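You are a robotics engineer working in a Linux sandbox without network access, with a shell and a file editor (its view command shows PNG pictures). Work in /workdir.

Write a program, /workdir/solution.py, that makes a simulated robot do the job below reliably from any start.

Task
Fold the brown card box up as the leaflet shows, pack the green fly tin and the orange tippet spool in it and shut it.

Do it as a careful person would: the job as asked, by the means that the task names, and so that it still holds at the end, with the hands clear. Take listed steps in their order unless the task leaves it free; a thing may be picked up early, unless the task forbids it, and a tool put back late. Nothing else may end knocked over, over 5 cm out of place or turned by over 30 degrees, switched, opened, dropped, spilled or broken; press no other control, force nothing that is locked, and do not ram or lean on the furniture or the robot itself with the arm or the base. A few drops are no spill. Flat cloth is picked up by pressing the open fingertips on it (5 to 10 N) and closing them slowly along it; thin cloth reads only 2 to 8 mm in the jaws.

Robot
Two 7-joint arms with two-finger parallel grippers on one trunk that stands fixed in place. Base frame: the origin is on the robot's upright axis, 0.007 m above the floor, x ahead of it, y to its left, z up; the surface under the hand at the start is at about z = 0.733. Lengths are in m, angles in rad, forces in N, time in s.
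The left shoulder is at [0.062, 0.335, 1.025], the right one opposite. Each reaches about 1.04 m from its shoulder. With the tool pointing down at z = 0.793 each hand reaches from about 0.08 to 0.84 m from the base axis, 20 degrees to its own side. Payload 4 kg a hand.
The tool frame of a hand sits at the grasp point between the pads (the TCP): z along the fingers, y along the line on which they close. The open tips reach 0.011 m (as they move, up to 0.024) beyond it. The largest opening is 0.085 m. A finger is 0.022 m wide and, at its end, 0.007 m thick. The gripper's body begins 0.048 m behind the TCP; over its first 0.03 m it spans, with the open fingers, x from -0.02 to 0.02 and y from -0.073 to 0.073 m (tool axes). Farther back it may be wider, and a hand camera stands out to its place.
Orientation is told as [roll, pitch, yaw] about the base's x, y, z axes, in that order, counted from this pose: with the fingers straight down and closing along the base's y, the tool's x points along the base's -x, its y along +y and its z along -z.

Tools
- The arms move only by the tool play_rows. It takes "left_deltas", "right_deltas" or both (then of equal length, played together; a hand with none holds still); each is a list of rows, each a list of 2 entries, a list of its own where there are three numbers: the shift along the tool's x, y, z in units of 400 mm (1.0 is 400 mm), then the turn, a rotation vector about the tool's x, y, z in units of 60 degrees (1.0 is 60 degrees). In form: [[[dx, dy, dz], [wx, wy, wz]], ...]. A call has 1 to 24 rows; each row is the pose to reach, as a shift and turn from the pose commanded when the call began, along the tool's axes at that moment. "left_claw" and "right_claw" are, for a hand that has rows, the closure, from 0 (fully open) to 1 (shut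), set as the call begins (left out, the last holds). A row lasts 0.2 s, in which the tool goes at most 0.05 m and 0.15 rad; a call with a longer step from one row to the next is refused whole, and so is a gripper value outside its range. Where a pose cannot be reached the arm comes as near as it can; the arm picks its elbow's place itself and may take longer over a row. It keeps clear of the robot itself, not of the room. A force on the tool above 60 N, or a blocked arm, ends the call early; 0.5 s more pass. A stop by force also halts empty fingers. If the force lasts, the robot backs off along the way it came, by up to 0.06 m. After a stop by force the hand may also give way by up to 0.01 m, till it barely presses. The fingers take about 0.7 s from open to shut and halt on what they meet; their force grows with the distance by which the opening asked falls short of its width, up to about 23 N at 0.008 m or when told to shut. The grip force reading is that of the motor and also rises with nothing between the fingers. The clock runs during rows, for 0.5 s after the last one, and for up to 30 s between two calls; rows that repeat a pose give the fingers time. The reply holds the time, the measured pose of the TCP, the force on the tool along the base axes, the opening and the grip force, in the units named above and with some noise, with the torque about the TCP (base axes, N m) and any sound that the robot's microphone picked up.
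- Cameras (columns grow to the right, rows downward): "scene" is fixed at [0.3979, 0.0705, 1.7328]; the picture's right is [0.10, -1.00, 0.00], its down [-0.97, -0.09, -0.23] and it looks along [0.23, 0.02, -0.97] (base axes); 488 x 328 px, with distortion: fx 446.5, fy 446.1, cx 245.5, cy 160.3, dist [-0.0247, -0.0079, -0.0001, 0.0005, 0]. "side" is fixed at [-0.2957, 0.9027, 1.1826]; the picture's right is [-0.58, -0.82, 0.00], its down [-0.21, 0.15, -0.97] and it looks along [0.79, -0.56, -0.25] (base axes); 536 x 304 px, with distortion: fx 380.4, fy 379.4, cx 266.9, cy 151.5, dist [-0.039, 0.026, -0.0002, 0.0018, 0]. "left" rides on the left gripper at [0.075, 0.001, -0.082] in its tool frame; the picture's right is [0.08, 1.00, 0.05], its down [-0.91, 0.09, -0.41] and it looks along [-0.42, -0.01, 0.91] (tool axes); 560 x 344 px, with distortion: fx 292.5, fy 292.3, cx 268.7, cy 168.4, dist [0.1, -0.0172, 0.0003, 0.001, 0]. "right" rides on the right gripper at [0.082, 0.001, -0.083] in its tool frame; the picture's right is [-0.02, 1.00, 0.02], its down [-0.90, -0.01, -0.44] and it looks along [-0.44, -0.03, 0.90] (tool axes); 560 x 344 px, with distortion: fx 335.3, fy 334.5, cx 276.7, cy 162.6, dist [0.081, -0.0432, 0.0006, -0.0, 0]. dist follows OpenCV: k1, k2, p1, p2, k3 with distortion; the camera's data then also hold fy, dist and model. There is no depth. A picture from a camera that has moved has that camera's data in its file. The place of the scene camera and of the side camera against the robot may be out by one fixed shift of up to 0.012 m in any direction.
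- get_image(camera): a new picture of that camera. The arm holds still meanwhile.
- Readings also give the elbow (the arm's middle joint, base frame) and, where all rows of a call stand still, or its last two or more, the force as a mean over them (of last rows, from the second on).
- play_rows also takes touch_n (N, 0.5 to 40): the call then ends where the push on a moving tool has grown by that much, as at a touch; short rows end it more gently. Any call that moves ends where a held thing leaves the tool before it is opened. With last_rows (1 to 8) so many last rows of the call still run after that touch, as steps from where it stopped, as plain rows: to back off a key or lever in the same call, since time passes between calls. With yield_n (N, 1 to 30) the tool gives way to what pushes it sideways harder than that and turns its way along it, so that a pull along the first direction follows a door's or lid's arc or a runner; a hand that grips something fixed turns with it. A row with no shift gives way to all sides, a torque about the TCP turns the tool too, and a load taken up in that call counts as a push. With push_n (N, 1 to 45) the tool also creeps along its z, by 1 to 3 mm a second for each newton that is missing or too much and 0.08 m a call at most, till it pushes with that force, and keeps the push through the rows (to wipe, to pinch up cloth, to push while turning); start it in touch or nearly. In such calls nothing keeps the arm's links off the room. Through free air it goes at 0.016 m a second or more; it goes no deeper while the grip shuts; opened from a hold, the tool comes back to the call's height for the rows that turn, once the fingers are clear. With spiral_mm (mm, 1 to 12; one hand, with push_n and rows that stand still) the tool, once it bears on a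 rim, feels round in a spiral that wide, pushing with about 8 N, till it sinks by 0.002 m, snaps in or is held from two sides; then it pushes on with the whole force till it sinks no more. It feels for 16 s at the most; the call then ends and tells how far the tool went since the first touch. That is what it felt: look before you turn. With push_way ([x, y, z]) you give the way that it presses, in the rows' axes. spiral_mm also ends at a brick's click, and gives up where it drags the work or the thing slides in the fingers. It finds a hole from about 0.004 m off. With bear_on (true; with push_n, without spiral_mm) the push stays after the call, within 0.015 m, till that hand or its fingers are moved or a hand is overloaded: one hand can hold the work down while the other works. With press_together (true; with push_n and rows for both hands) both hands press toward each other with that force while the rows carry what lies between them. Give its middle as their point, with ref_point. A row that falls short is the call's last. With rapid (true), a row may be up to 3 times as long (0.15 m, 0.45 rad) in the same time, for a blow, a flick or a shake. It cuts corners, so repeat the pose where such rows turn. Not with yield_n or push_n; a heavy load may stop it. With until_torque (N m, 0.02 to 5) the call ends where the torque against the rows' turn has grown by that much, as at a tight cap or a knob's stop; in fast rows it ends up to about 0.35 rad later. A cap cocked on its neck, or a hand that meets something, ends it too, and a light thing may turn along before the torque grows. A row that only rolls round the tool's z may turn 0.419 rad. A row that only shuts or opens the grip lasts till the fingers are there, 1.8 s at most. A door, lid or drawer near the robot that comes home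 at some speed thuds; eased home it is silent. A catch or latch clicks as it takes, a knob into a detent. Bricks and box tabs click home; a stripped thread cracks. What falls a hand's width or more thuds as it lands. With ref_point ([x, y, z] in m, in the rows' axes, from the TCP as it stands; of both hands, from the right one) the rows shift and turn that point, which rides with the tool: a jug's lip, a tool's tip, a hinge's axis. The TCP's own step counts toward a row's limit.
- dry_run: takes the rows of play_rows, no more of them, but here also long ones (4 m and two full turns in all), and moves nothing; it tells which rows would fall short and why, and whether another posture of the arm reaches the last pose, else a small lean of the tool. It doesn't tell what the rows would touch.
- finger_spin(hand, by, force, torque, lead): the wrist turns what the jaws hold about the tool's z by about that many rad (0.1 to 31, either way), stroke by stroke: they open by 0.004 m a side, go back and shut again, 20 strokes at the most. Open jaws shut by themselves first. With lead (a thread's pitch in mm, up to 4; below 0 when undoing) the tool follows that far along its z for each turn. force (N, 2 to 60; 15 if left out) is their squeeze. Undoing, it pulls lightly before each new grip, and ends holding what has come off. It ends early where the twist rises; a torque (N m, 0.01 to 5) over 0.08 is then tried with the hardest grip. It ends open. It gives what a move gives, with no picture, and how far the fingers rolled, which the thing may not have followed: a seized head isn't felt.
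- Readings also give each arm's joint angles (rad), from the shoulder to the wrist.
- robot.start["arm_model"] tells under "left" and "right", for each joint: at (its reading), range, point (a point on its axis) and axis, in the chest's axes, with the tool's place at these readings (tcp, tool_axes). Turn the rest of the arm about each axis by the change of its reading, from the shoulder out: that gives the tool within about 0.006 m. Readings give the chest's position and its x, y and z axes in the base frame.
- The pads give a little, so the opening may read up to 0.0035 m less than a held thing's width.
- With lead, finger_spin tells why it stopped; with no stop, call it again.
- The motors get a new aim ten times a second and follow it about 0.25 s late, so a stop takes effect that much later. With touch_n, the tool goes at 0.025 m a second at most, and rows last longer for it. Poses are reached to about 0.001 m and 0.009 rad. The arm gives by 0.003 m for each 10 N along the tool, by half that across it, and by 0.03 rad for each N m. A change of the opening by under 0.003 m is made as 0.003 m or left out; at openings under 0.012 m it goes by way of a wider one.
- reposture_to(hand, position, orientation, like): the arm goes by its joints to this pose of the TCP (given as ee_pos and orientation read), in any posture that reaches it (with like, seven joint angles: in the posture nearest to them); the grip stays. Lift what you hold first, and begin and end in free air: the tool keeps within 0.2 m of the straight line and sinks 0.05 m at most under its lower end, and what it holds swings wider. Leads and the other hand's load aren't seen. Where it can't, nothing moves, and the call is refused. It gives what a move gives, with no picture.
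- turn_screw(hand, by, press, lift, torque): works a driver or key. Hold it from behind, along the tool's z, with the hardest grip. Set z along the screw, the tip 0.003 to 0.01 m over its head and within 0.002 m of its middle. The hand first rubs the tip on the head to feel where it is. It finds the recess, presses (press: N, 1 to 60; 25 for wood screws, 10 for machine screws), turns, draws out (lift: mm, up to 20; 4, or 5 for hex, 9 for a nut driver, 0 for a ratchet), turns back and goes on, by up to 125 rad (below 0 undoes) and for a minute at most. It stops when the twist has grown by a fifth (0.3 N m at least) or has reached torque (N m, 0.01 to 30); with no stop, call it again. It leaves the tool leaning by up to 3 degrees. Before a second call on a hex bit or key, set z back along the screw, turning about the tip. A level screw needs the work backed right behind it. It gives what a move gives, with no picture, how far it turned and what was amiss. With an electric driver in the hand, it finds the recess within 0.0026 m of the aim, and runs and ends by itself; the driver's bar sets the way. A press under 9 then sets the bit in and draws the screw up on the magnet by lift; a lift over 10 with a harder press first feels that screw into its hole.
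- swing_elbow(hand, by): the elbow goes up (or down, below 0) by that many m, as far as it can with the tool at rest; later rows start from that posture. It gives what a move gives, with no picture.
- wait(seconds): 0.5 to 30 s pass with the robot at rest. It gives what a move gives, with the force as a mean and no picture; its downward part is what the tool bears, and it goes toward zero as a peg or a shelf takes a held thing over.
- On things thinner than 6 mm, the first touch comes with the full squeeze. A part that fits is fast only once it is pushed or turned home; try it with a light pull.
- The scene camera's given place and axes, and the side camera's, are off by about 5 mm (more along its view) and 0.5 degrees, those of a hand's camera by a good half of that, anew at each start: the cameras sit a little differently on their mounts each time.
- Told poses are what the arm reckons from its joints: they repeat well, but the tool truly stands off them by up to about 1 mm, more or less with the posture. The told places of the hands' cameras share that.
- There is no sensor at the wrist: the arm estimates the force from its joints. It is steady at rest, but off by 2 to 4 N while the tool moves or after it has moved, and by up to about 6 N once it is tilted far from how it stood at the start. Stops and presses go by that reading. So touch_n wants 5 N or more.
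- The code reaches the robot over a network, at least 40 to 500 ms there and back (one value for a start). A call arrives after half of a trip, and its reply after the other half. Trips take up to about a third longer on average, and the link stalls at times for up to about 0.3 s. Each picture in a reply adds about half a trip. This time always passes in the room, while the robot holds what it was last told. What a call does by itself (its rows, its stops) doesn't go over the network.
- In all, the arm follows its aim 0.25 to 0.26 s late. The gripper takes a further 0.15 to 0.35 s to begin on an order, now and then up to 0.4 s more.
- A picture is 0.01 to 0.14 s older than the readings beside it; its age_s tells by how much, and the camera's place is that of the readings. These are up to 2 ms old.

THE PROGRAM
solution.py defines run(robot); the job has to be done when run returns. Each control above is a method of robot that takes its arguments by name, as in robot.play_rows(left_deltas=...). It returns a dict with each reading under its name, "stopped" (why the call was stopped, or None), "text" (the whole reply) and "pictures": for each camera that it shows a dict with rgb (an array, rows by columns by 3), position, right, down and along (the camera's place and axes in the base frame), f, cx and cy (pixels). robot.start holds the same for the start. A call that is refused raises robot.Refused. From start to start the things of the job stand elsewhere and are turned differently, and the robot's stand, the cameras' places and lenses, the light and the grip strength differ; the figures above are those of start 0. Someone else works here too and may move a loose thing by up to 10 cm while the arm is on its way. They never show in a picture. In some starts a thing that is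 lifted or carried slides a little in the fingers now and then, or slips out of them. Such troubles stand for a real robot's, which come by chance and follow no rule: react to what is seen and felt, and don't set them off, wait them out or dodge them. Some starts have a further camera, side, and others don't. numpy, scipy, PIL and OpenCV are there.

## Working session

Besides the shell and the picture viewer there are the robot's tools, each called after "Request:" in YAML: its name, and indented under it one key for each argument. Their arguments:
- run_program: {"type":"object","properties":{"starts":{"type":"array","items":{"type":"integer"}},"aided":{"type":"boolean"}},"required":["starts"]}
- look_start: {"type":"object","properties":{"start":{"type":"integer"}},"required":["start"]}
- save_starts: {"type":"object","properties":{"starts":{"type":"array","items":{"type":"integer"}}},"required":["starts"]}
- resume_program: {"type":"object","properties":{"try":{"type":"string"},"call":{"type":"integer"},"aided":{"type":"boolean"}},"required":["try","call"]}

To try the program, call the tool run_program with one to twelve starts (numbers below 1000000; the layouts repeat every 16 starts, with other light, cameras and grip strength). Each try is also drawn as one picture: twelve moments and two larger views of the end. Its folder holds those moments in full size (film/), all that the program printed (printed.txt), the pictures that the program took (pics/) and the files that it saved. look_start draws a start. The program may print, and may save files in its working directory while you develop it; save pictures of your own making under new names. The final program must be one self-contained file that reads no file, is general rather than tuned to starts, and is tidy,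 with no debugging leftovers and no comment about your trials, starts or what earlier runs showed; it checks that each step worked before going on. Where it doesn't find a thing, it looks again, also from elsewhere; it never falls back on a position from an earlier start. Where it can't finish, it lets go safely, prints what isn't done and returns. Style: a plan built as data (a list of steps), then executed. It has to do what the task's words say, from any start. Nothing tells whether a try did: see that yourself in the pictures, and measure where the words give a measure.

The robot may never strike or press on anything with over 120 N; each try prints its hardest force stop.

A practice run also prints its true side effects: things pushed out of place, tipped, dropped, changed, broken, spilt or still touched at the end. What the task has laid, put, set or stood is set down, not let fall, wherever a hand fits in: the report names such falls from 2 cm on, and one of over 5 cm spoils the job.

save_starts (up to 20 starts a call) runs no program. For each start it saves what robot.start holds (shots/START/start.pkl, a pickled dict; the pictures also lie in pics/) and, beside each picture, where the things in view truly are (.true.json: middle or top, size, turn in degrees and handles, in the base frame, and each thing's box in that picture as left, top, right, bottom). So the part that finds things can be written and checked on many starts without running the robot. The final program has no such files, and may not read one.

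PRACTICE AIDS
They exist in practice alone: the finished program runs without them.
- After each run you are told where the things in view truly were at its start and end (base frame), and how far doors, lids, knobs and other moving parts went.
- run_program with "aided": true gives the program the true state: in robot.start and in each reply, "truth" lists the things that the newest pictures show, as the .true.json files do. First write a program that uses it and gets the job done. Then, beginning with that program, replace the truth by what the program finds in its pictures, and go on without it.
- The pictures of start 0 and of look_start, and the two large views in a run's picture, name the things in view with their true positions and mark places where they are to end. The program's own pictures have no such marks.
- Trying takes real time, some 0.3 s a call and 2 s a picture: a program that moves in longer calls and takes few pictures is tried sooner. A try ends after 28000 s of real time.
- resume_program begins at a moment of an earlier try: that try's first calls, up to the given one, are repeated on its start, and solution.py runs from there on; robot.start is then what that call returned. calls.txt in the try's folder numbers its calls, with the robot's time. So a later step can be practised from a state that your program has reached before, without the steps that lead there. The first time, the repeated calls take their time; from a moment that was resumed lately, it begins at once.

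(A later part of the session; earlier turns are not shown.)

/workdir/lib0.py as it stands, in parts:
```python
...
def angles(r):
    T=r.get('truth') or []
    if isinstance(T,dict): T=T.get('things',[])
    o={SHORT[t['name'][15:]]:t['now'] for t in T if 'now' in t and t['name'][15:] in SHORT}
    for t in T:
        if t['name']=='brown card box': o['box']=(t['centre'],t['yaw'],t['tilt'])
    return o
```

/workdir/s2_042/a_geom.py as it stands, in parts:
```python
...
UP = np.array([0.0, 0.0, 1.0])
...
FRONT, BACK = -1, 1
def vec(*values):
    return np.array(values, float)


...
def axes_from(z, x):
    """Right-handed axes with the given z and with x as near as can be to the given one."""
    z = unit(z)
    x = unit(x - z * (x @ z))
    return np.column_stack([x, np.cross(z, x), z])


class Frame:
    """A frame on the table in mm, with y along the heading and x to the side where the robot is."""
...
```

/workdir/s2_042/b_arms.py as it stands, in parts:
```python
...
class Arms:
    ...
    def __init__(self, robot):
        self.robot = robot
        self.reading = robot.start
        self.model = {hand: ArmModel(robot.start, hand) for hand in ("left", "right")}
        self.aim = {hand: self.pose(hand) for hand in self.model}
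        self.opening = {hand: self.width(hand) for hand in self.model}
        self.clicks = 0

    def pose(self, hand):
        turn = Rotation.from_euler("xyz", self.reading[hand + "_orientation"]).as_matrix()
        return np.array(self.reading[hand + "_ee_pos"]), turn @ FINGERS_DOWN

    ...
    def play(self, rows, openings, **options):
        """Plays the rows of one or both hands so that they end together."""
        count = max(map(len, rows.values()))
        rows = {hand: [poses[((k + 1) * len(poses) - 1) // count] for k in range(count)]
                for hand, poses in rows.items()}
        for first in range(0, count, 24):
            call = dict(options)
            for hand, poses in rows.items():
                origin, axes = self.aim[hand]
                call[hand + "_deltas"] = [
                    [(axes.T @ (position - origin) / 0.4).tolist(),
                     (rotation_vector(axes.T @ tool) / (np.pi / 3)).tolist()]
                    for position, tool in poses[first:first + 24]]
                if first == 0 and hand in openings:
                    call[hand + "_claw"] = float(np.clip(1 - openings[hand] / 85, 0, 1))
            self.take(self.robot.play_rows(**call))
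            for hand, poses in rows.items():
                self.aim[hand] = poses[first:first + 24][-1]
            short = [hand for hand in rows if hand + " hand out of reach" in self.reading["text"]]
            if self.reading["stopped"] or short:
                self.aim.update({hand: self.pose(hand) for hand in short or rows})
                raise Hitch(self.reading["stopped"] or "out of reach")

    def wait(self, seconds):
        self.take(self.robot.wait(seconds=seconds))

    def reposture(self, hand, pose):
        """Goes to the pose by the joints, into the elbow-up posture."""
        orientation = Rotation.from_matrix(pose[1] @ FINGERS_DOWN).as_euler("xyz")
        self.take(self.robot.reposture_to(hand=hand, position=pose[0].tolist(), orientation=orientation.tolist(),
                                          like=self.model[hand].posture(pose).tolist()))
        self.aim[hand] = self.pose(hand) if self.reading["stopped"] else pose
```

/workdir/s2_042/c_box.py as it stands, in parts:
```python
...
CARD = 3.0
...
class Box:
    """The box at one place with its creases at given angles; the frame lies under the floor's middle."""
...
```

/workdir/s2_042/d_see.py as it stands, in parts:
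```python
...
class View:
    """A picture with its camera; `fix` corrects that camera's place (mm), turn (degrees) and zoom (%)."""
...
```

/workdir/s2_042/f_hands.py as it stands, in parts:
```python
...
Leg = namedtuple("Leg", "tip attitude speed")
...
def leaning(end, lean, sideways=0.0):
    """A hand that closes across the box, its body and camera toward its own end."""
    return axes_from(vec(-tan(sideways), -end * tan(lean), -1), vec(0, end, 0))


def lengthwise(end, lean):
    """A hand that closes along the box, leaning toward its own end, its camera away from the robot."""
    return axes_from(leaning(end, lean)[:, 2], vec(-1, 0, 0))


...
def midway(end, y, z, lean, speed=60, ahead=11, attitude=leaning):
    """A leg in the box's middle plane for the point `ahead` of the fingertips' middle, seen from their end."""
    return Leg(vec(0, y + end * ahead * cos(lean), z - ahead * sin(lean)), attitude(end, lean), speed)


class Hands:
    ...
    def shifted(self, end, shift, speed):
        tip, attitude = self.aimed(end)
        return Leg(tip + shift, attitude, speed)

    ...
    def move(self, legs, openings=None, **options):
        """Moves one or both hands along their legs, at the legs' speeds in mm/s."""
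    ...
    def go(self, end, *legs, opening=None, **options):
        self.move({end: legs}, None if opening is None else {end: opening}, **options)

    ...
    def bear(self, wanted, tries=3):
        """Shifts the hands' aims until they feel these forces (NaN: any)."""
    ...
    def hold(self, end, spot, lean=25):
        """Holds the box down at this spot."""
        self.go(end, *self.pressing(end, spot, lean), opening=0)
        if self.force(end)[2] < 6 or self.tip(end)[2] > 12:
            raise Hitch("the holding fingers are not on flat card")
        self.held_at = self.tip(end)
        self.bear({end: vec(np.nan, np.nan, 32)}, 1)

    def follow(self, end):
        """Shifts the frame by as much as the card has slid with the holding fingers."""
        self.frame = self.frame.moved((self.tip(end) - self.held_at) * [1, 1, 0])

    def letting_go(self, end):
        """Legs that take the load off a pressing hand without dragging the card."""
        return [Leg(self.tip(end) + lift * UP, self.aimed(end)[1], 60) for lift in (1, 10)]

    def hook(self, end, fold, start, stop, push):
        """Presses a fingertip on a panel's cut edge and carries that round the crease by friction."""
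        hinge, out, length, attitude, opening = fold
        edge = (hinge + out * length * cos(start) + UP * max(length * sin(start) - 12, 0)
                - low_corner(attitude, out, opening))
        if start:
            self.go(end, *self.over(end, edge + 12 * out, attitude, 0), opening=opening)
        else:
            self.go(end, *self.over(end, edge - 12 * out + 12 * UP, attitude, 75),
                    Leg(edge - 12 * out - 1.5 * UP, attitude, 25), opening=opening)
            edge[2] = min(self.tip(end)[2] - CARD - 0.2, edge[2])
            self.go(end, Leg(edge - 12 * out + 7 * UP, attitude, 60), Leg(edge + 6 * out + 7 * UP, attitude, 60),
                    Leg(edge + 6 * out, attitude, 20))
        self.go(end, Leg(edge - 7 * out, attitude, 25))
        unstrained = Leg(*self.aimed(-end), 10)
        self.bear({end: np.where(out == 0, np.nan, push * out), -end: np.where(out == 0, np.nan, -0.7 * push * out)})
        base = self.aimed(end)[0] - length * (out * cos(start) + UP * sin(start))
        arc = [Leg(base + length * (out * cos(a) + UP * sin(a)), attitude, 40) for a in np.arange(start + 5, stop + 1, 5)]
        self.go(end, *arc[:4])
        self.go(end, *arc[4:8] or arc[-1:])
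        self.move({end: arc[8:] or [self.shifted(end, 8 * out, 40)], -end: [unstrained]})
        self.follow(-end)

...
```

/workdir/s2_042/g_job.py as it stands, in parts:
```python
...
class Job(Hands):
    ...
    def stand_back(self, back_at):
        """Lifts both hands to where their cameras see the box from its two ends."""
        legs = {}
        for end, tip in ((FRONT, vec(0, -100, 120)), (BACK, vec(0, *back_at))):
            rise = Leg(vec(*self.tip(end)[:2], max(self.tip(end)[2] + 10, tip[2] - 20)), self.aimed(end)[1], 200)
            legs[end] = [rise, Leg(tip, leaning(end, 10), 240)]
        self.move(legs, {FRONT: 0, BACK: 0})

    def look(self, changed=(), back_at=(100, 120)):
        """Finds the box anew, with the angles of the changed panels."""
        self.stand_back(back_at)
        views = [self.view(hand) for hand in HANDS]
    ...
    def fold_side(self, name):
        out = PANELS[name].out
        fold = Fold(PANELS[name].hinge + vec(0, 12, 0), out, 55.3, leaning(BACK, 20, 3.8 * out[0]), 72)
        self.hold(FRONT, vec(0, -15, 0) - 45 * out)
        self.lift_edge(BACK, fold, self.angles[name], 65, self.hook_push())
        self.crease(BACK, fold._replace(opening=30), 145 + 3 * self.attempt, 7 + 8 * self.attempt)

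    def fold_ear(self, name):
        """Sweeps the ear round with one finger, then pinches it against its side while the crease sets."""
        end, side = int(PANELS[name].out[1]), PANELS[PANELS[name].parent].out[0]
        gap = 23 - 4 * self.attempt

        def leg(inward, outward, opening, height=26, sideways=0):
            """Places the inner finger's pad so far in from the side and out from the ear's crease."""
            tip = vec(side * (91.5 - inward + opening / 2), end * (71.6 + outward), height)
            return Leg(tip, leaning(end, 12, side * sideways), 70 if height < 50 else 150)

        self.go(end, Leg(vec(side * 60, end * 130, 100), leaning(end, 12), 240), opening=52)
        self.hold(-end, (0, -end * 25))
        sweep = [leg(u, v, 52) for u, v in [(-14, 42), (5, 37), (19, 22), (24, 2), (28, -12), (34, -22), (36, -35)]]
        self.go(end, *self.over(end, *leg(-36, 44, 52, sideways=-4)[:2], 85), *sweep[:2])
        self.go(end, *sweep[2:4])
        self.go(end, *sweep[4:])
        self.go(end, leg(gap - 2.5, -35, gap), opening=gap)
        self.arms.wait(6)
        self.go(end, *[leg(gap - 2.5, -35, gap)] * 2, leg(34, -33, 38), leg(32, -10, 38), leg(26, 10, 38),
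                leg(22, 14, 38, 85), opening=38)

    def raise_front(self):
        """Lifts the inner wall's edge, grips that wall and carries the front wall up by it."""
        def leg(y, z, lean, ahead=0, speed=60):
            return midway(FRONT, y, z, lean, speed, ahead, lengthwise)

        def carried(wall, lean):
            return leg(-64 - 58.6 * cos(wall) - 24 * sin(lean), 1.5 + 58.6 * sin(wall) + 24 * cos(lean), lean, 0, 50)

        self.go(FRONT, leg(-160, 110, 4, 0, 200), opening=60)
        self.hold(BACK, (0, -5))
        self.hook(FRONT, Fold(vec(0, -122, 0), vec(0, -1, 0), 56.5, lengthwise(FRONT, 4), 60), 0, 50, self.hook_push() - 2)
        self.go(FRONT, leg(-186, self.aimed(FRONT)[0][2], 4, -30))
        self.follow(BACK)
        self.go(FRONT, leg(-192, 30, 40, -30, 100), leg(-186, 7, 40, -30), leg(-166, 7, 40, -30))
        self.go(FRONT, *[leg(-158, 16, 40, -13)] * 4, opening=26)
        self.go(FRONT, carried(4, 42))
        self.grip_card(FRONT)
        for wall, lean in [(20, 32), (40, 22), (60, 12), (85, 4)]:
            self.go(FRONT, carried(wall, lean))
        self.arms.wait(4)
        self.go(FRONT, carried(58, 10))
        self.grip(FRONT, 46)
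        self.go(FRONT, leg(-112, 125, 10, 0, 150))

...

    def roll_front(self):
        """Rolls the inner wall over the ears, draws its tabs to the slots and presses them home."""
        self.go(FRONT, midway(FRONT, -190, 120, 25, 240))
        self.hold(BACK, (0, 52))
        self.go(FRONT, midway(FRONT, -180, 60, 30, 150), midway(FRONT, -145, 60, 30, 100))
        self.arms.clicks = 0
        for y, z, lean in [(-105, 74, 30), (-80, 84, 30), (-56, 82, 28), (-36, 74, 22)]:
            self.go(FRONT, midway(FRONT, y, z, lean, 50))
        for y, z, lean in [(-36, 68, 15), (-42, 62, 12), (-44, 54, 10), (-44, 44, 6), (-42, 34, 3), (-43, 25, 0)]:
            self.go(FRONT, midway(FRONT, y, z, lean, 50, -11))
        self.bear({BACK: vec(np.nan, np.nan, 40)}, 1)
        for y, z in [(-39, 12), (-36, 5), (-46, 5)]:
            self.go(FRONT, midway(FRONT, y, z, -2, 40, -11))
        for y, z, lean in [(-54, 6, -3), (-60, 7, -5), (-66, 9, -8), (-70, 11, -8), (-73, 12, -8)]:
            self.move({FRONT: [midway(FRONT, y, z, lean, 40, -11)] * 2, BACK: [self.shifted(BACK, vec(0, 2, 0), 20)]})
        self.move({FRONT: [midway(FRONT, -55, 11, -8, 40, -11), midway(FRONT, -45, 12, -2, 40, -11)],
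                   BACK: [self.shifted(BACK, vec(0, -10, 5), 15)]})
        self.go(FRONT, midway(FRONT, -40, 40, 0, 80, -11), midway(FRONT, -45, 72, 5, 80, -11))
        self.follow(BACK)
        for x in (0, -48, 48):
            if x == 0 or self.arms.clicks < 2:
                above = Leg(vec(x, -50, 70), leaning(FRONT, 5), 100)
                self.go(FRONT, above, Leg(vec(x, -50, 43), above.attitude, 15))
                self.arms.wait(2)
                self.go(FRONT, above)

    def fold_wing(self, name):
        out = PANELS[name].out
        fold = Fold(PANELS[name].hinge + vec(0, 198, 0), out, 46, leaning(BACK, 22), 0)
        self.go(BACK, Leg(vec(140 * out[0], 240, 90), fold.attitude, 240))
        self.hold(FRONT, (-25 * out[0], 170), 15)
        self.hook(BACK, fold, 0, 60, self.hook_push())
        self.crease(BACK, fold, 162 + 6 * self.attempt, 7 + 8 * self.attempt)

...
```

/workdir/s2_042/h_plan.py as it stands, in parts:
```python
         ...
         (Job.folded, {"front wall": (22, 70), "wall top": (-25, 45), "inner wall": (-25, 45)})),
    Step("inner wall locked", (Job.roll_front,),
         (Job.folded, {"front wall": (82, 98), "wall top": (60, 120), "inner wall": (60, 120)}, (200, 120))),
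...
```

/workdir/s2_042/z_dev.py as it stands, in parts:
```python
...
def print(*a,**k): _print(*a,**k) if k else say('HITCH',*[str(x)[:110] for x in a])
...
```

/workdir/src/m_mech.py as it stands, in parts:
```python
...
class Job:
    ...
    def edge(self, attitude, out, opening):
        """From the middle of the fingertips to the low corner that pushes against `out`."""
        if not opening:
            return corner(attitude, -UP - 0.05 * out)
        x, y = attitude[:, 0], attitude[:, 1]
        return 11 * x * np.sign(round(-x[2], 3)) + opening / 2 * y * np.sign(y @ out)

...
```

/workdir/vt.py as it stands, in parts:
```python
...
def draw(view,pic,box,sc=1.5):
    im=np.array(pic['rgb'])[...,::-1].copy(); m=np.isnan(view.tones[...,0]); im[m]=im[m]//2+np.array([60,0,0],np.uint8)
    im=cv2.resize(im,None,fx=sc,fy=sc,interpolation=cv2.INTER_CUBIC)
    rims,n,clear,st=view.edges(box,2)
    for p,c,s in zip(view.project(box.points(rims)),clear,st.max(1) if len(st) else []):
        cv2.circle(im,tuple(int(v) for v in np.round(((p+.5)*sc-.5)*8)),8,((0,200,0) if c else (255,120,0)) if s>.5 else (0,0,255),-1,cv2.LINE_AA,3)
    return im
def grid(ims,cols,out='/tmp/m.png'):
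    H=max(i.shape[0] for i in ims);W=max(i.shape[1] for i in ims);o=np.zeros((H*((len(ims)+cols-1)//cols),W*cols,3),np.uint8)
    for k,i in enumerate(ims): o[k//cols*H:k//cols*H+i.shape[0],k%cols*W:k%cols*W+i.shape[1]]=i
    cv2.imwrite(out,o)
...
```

```bash
cd /workdir && python3 - <<'E'
p='s2/b_arms.py';s=open(p).read()
s=s.replace("""                self.aim.update({hand: self.pose(hand) for hand in short or rows})
""","""                self.adrift |= set(self.model if self.reading["stopped"] else short)
                self.aim.update({hand: self.pose(hand) for hand in (self.model if self.reading["stopped"] else short)})
""")
s=s.replace("        self.clicks = 0\n","        self.clicks, self.adrift = 0, set()\n")
s=s.replace("""        self.aim[hand] = self.pose(hand) if self.reading["stopped"] else pose
""","""        self.aim[hand] = self.pose(hand) if self.reading["stopped"] else pose
        self.adrift.discard(hand)
""")
open(p,'w').write(s)
p='s2/f_hands.py';s=open(p).read()
s=s.replace("edge[2] = min(self.tip(end)[2] - CARD - 0.2, edge[2])","edge[2] = min(self.tip(end)[2] - CARD - 0.2 + 0.5 * out[0], edge[2])")
open(p,'w').write(s)
p='s2/g_job.py';s=open(p).read()
s=s.replace("leaning(BACK, 20, 3.8 * out[0])","leaning(BACK, 20, 5.2 * out[0])").replace("56.5, lengthwise(FRONT, 4), 60)","56.5, lengthwise(FRONT, 5), 60)")
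s=s.replace("""        self.move(legs, {FRONT: 0, BACK: 0})

    def look""","""        self.move(legs, {FRONT: 0, BACK: 0})
        for hand in sorted(self.arms.adrift):
            self.arms.reposture(hand, self.arms.aim[hand])

    def look""")
a=s.index("    def roll_front");b=s.index("    def fold_wing")
s=s[:a]+'''    def roll_inner_wall(self):
        """Rolls the inner wall over the ears, draws its foot to the slots and pins it there."""
        def leg(y, z, lean, ahead=-11, speed=50):
            tip, attitude, _ = midway(FRONT, y, z, lean, speed, ahead)
            return Leg(tip - vec(30, 0, 0), attitude, speed)

        self.go(FRONT, leg(-190, 120, 25, 11, 240))
        self.hold(BACK, (5, 52))
        self.go(FRONT, leg(-180, 60, 30, 11, 150), leg(-145, 60, 30, 11, 100))
        for place in [(-105, 74, 30), (-80, 84, 30), (-56, 82, 28), (-36, 74, 22)]:
            self.go(FRONT, leg(*place, 11))
        for place in [(-49, 65, 20), (-49, 57, 18), (-49, 49, 15), (-48, 42, 10), (-44, 34, 3), (-43, 25, 0)]:
            self.go(FRONT, leg(*place))
        self.bear({BACK: vec(np.nan, np.nan, 40)}, 1)
        self.follow(BACK)
        for place in [(-38, 12, -2), (-35, 5, -2), (-44, 5, -2)]:
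            self.go(FRONT, leg(*place))
        for place in [(-52, 6, -3), (-58, 7, -5), (-64, 8, -8), (-69, 9, -8)]:
            self.move({FRONT: [leg(*place)] * 2, BACK: [self.shifted(BACK, vec(0, 2, 0), 20)]})
        self.bear({FRONT: vec(np.nan, 15, np.nan)}, 2)
        self.go(FRONT, self.shifted(FRONT, -22 * UP, 25))
        self.bear({FRONT: vec(np.nan, 6, 28), BACK: vec(np.nan, 0, 10)}, 2)

    def lock_inner_wall(self):
        """One hand keeps the tabs over their slots while the other presses the wall's top till they click."""
        if self.angles["front wall"] < 80:
            self.roll_inner_wall()
            self.go(BACK, *self.letting_go(BACK))
        else:
            self.hold(FRONT, (-30, -25), 5)
        above = Leg(vec(58, -60, 72), leaning(BACK, 0, 22), 80)
        self.go(BACK, Leg(vec(30, 45, 85), leaning(BACK, 20, 10), 150), Leg(vec(75, 10, 85), above.attitude, 150), above)
        self.go(BACK, self.shifted(BACK, -24 * UP, 15))
        for force in (32, 42, 50):
            if force == 32 or self.arms.clicks < 2:
                self.bear({BACK: vec(np.nan, np.nan, force)}, 2)
                self.arms.wait(1.5)
        self.go(BACK, above, Leg(vec(75, 10, 85), above.attitude, 150), midway(BACK, 80, 100, 15, 200))

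'''+s[b:]
open(p,'w').write(s)
p='s2/h_plan.py';s=open(p).read()
s=s.replace("Job.roll_front","Job.lock_inner_wall");open(p,'w').write(s)
E
python3 fake.py $(seq 0 15) | cut -c1-200 | grep -v '^-- [0-9]* t='; TRUTH=1 ./B;  sed -n '/== 10/,$p' runs/042_start1/log.txt | cut -c1-140 | grep -v -E 'let_go|stand_back|hold:|seen-true' | sed -n '1,16p;33,200p'; sed -n '/== 4/,/== 5/p' runs/042_start1/log.txt | cut -c1-140 | sed -n '5,11p'
```

```text
-- 0 9:rJ7=0.11 t=587 calls=301
-- 1 9:lJ7=-0.07  first@[0.46 0.03 0.84] z[ 0.37  0.02 -0.93] x[-0.04  1.   -0.  ] q[ 0.8  0.6  0.   1.9  0.7  0.5 -3. ] t=568 calls=291
-- 2 9:rJ7=-0.12  first@[0.41 0.03 0.84] z[ 0.37 -0.02 -0.93] x[-0.05 -1.    0.  ] q[ 1.1  0.6  0.1  1.9  0.6  0.5 -3.1] 11:rJ4=0.1 t=588 calls=301
-- 3 9:rJ7=0.03  first@[0.52 0.07 0.78] z[ 0.37 -0.03 -0.93] x[-0.08 -1.    0.  ] q[ 0.9  0.9  0.   1.5  0.6  0.6 -3. ] t=566 calls=290
-- 4 5:lJ4=0.12 9:rJ7=-0.04  first@[0.4  0.1  0.84] z[ 0.37  0.03 -0.93] x[ 0.08 -1.   -0.  ] q[ 1.1  0.7  0.   1.7  0.6  0.6 -3. ] t=567 calls=290
-- 5 9:rJ7=-0.09  first@[ 0.43 -0.05  0.84] z[ 0.37  0.   -0.93] x[ 0.01 -1.    0.  ] q[ 0.8  0.5  0.   2.   0.7  0.4 -3. ] 11:rJ4=0.21 t=568 calls=291
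-- 6 9:lJ7=-0.02  first@[ 0.5  -0.08  0.79] z[ 0.37  0.02 -0.93] x[-0.06  1.   -0.  ] q[ 0.9  0.8  0.   1.5  0.5  0.6 -3. ] t=571 calls=292
-- 7 9:rJ7=-0.02  first@[0.49 0.05 0.84] z[ 0.37 -0.06 -0.93] x[-0.17 -0.99  0.  ] q[ 0.9  0.7  0.   1.6  0.5  0.7 -3. ] t=567 calls=290
-- 8 9:rJ7=-0.09  first@[ 0.44 -0.04  0.83] z[ 0.37 -0.01 -0.93] x[-0.03 -1.   -0.  ] q[ 0.8  0.6  0.   2.   0.7  0.4 -3.1] 11:rJ4=0.22 t=567 calls=291
-- 9 9:rJ7=-0.09  first@[ 0.42 -0.04  0.84] z[ 0.37  0.02 -0.93] x[ 0.06 -1.   -0.  ] q[ 0.9  0.5  0.   2.1  0.8  0.4 -3. ] 11:rJ4=0.23 t=569 calls=290
-- 10 5:lJ4=0.13 9:rJ7=-0.09  first@[0.39 0.07 0.83] z[ 0.37  0.02 -0.93] x[ 0.06 -1.   -0.  ] q[ 1.1  0.6  0.   1.8  0.6  0.5 -3.1] 11:rJ4=0.18 t=568 calls=291
-- 11 9:rJ7=0.06  first@[0.47 0.11 0.84] z[ 0.37 -0.02 -0.93] x[-0.06 -1.   -0.  ] q[ 1.   0.8  0.   1.5  0.5  0.7 -3. ] t=567 calls=290
-- 12 0:rJ7=0.16 5:lJ4=0.21 9:rJ7=-0.02  first@[0.4  0.17 0.84] z[ 0.37 -0.01 -0.93] x[-0.03 -1.   -0.  ] q[ 1.1  0.8  0.   1.4  0.5  0.8 -3.1] t=567 calls=290
-- 13 9:rJ7=-0.01  first@[0.45 0.1  0.85] z[ 0.37 -0.02 -0.93] x[-0.06 -1.   -0.  ] q[ 1.   0.7  0.   1.6  0.5  0.7 -3. ] t=567 calls=291
-- 14 9:rJ7=0.08  first@[0.49 0.17 0.75] z[ 0.37 -0.01 -0.93] x[-0.02 -1.   -0.  ] q[ 1.   1.   0.   1.3  0.5  0.7 -3. ] t=567 calls=290
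-- 15 1:lJ4=0.22 9:rJ7=-0.04  first@[ 0.49 -0.04  0.84] z[ 0.37 -0.05 -0.93] x[-0.12 -0.99 -0.  ] q[ 0.8  0.6  0.   1.9  0.6  0.5 -3. ] t=576 calls=293
== 10 far wing up (call 203)
#204 394s fold_wing: B[-139.9 239.4 91.1]f[1 2 -0] 
#206 399s bear: F[22.5 181.5 5.0]f[6 -5 23] 
#207 401s hook: B[-127.9 186.9 6.2]f[4 3 4] 
#208 404s hook: B[-146.8 187.3 3.4]f[3 2 0] 
#209 405s hook: B[-139.7 188.9 5.0]f[-8 2 -2] FWi=2 
#210 407s bear: F[23.2 182.2 4.8]f[11 -6 25] B[-138.2 190.5 7.5]f[-13 3 -1] box[-2.3 2.5 -0.3 0.3] FWi=5 
#211 408s bear: 
#212 409s hook: B[-132.2 191.1 24.4]f[-10 2 2] FWi=27 
#213 411s hook: B[-121.9 191.2 38.2]f[-7 4 5] FWi=49 
#214 413s hook: F[23.4 182.5 4.9]f[6 -4 23] B[-107.4 191.0 47.5]f[-3 5 5] FWi=70 
#215 415s crease: B[-64.4 188.1 18.5]f[2 3 2] FWi=155 
#216 416s crease: B[-63.5 187.9 16.0]f[3 3 3] FWi=160 
#217 417s crease: B[-64.1 188.1 17.5]f[3 3 2] FWi=157 
#218 425s crease: 
#219 427s crease: B[-119.2 188.6 64.4]f[2 2 -1] FWi=92 
#240 468s crease: B[119.2 188.1 64.2]f[0 2 -2] NW=90 
== 12 flap up (call 244)
#245 476s fold_flap: F[8.8 -100.1 120.3]f[0 1 -0] B[-0.5 290.8 99.5]f[2 2 0] box[0.0 0.0 -0.3 0.0] 
#247 480s bear: F[-1.6 157.7 4.9]f[7 -6 25] 
#248 482s hook: B[-0.1 282.2 2.0]f[3 2 8] 
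#249 484s hook: B[-0.1 300.7 -0.9]f[1 2 2] box[-1.1 1.2 -0.3 0.0] 
#250 486s hook: B[-0.0 295.9 -0.8]f[3 13 3] 
#251 487s bear: F[-2.4 158.5 4.9]f[9 -10 27] 
#252 488s hook: B[0.1 293.7 14.1]f[2 15 2] flap=19 
#253 490s hook: B[0.1 284.3 30.9]f[3 13 7] flap=42 
#254 492s hook: F[-2.5 158.5 5.1]f[7 -4 25] B[-0.1 268.1 43.3]f[5 9 10] flap=68 
#255 494s crease: B[0.2 244.3 31.7]f[2 5 -1] box[0.2 -0.1 -0.3 0.0] flap=98 
#256 495s crease: B[0.7 241.9 31.4]f[2 5 -1] flap=103 
#257 496s crease: 
#258 497s crease: 
#259 500s crease: B[-0.4 273.5 59.7]f[1 2 0] flap=56 
== 13 back wall up (call 263)
#265 510s bear: F[-41.4 11.2 6.8]f[10 -6 28] box[-1.0 0.5 -0.3 -0.0] 
#266 513s raise_back: B[87.7 187.6 21.2]f[3 3 0]w26 
#267 514s grip_card: B[87.1 188.1 21.6]f[2 3 -0]w3 NW=87 
#268 517s raise_back: F[-42.7 14.4 6.7]f[8 0 26] B[87.8 128.7 108.8]f[-1 -1 -4]w3 box[-2.1 4.2 -0.6 0.8] BW=46 lid=9 
#269 521s raise_back: 
#270 523s raise_back: F[-43.9 13.7 6.7]f[7 -1 26] B[89.0 173.0 65.5]f[4 1 1]w3 BW=19 lid=4 
#271 524s raise_back: B[88.0 172.9 64.4]f[3 1 0]w26 lid=-0 
#272 526s raise_back: B[0.2 294.0 144.5]f[1 2 -0]w26 box[-3.4 3.1 -0.3 1.2] 
#273 529s raise_back: B[0.4 230.5 8.1]f[1 3 0] 
#274 534s raise_back: B[0.8 76.0 99.0]f[2 4 1] BW=88 lid=7 
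#275 535s raise_back: B[0.3 74.1 86.0]f[2 4 1] BW=90 
#276 540s raise_back: 
#277 544s raise_back: B[0.2 274.8 85.6]f[2 2 0] BW=44 lid=1 
== 14 tin packed (call 281)
#282 552s pick: F[0.0 -179.9 199.6]f[1 1 -1] box[-0.0 0.0 -0.3 0.1] 
#283 555s pick: B[-122.5 415.8 60.2]f[1 2 1]w85 
   found tin left [-122 415 81 51] [-123 416 84 52]
#285 557s pick: B[-122.4 415.9 31.6]f[2 2 0]w85 
#286 558s pick: B[-122.0 415.9 11.4]f[2 1 -0]w85 
#287 561s pick: B[-122.2 415.9 -1.0]f[2 1 0]w53 
#288 562s pick: B[-122.1 415.7 11.7]f[2 1 -1]w53 tin[-123 416 17]t0 
#289 568s pack: B[-47.7 12.1 89.3]f[2 2 1]w53 tin[-48 12 95]t3 
#290 569s pack: B[-26.8 5.2 84.2]f[1 2 -0]w53 tin[-28 4 90]t0 
#291 572s set_down: B[-26.4 5.6 5.4]f[2 2 3]w53 tin[-27 4 11]t0 
#292 573s set_down: B[-26.4 5.4 6.0]f[2 1 2]w62 
#293 575s set_down: B[-25.9 4.7 90.7]f[1 1 -0]w62 
#298 582s lies_inside: F[-0.6 9.3 109.8]f[-1 -1 -1]w85 B[-0.2 250.4 199.8]f[1 3 -1] 
   found tin right [-27 5 80 51] [-27 4 84 52]
== 15 tin moved up (call 299)
#300 584s nudge_tin: F[22.1 4.2 6.1]f[2 2 0] tin[-30 5 11]t0 
#301 587s nudge_tin: F[-1.1 4.9 6.8]f[1 1 1] tin[-49 4 11]t0 
#306 595s lies_inside: F[-0.8 8.3 109.5]f[-0 1 0]w85 
   found tin right [-48 5 80 50] [-48 4 84 52]
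== 16 spool packed (call 307)
#308 596s pick: B[0.4 280.2 199.7]f[1 1 1] 
#309 601s pick: F[-75.8 -285.0 60.2]f[2 0 -1]w85 
   found spool right [-77 -290 58 54] [-77 -288 55 55]
#311 603s pick: F[-76.8 -290.6 31.5]f[1 -0 -0]w85 
#312 604s pick: F[-76.9 -290.4 10.6]f[1 1 -1]w85 
#313 607s pick: F[-76.9 -290.4 -1.8]f[1 1 -1]w54 
#314 608s pick: F[-77.3 -290.3 12.5]f[-0 0 -0]w54 spool[-78 -288 17]t0 
#315 612s pack: F[26.5 3.8 84.3]f[0 1 -0]w54 spool[26 7 89]t0 
#316 615s set_down: F[26.5 4.9 5.4]f[1 1 2]w54 spool[26 8 10]t0 
#317 616s set_down: F[26.8 4.7 6.6]f[1 1 1]w64 
#318 619s set_down: F[27.1 4.3 90.5]f[1 1 0]w64 
#323 624s lies_inside: F[-1.2 8.1 110.3]f[1 0 -0]w85 
   found spool right [26 6 57 56] [26 8 55 55]
== 17 lid shut (call 324)
#325 630s shut: F[-0.2 -74.7 46.6]f[-0 2 -1] B[0.2 235.2 64.6]f[2 2 -1]w85 
#326 633s shut: B[-0.5 124.3 129.0]f[1 3 -1]w85 BW=81 lid=4 
#327 635s shut: B[-0.0 106.3 119.9]f[2 4 -0]w85 BW=87 
#328 636s shut: B[0.1 77.0 110.6]f[1 4 -0]w85 BW=90 lid=19 
#329 637s shut: B[0.0 54.4 92.6]f[2 4 -1]w85 lid=39 
#330 639s shut: B[-0.6 42.7 75.3]f[1 5 0]w85 lid=54 
#331 640s shut: B[-0.7 30.9 73.2]f[2 5 0]w86 lid=60 
#332 642s shut: F[-0.4 -85.2 105.6]f[-1 -0 -2] box[0.2 -1.8 -0.6 0.1] tin[-47 2 11]t0 spool[27 6 10]t0 
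#333 644s shut: F[-0.5 -79.5 95.9]f[0 -2 -1] flap=62 
#334 645s shut: F[-0.3 -71.5 88.3]f[-1 -2 1] B[-0.7 29.7 72.7]f[2 5 0]w85 flap=80 
#335 646s shut: F[-0.0 -63.8 83.0]f[-1 -3 -0] box[0.3 -0.0 -0.6 0.1] BW=89 lid=63 flap=92 
#336 647s shut: F[-0.4 -56.5 78.6]f[2 -3 0] B[-0.7 28.6 71.8]f[1 6 1]w85 flap=108 
#337 648s shut: F[-0.9 -55.7 70.7]f[0 -3 2] B[-1.0 28.0 68.0]f[1 6 2]w85 lid=67 flap=113 tin[-48 4 11]t0 
#338 650s shut: F[-0.2 -57.5 63.1]f[1 -3 0] B[-1.0 26.3 64.0]f[0 6 3]w85 lid=70 
#339 651s shut: F[-0.2 -64.7 62.0]f[0 -2 -1] B[-1.2 24.6 61.3]f[1 5 4]w86 BW=90 lid=74 flap=101 
#340 652s shut: F[-0.3 -70.9 63.0]f[-0 2 -1] B[-0.3 24.5 57.6]f[1 3 1]w85 box[0.5 -2.7 -0.6 0.1] BW=88 lid=80 flap=96 tin[-47 1 11]t0 
#341 654s shut: F[-0.7 -45.7 90.6]f[1 1 -1] 
#342 656s shut: F[0.5 -42.1 63.3]f[2 0 1] lid=92 flap=88 
#343 665s shut: 
#344 668s shut: B[-0.2 151.0 147.3]f[1 3 -0]w85 
DONE
real 1113
#83 162s fold_ear: F[-113.0 -109.4 25.8]f[0 0 0]w53 FS=95 FFE=21 
#84 163s fold_ear: F[-99.6 -84.6 28.6]f[-5 -12 3]w53 B[-1.6 14.2 7.7]f[10 10 33] box[-0.9 -0.2 2.4 -0.1] FW=-8 WT=5 BW=2 FS=108 FFE=26 
#85 165s fold_ear: F[-83.0 -37.5 27.3]f[-3 1 0]w54 B[-2.3 14.7 6.1]f[9 9 29] box[-1.4 -0.1 -0.6 0.1] FW=-0 WT=0 BW=0 FS=136 FFE=-1 
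#86 166s fold_ear: F[-83.3 -37.2 25.2]f[-2 1 -1]w23 FS=134 
#87 173s fold_ear: 
#88 176s fold_ear: F[-88.2 -85.7 84.5]f[2 1 -1]w38 FS=86 FFE=3 
#89 177s let_go: F[-88.3 -85.8 93.4]f[0 4 -0]w38 B[-2.9 14.1 15.6]f[1 3 -2] 
```

```bash
cd /workdir && python3 - <<'E'
p='s2/g_job.py';s=open(p).read()
s=s.replace("above = Leg(vec(58, -60, 72), leaning(BACK, 0, 22), 80)","above = Leg(vec(60, -60, 72), axes_from(vec(-0.26, -0.13, -1), vec(-1, 2, 0)), 80)")
s=s.replace("def leg(inward, outward, opening, height=26, sideways=0):","def leg(inward, outward, opening, height=23, sideways=0):")
s=s.replace("[(-14, 42), (5, 37), (19, 22), (24, 2), (28, -12), (34, -22), (36, -35)]]","[(-14, 43), (6, 42), (19, 36), (27, 26), (32, 10), (34, -12), (36, -35)]]")
s=s.replace("162 + 6 * self.attempt","165 + 4 * self.attempt")
open(p,'w').write(s)
E
python3 fake.py $(seq 0 15) | cut -c1-200 | grep -v '^-- [0-9]* t='; TRUTH=1 ./B
cat >> vt.py <<'E'
def stream(d):
    out=[]
    with open(f'/workdir/runs/{d}/views.pkl','rb') as f:
        while 1:
            try: r=pickle.load(f)
            except EOFError: return out
            r['pic']['rgb']=cv2.imdecode(r['pic']['rgb'],1); r['run']=d; out.append(r)
def boxof(t,z=None): return Box(Frame(vec(*t[0][:2],t[0][2] if z is None else z),t[1]),t[2])
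def viewof(r): return View(r['cam'],r['pic'],r['fix'].copy(),r['balls'])
def looks(d):
    S=[r for r in stream(d) if r['by']=='look']; G=[]
    for r in S:
        if G and G[-1][-1]['n']==r['n']-1: G[-1].append(r)
        else: G.append([r])
    return G
E
python3 - <<'E'
from vt import *
G=looks('042_start10'); print(len(G),[g[0]['step'] for g in G])
ims=[]
for k in (1,6,7,8,11,12):
    for r in G[k]: ims.append(draw(viewof(r),r['pic'],boxof(G[k][-1]['true'],r['prior'][0][2]),0.9))
grid(ims,4)
E
```

```text
-- 2 11:rJ4=0.1 t=590 calls=301
-- 4 5:lJ4=0.12 t=569 calls=290
-- 5 11:rJ4=0.21 t=570 calls=291
-- 8 11:rJ4=0.22 t=569 calls=291
-- 9 11:rJ4=0.23 t=571 calls=290
-- 10 5:lJ4=0.13 11:rJ4=0.18 t=570 calls=291
-- 12 0:rJ7=0.16 5:lJ4=0.21 t=569 calls=290
-- 15 1:lJ4=0.22 t=578 calls=293
17 ['blank laid ready', 'near side up', 'far side up', 'far front ear in', 'near front ear in', 'far back ear in', 'near back ear in', 'front wall up', 'inner wall locked', 'far wing up', 'near wing up', 'flap up', 'back wall up', 'tin packed', 'tin moved up', 'spool packed', 'lid shut']
```

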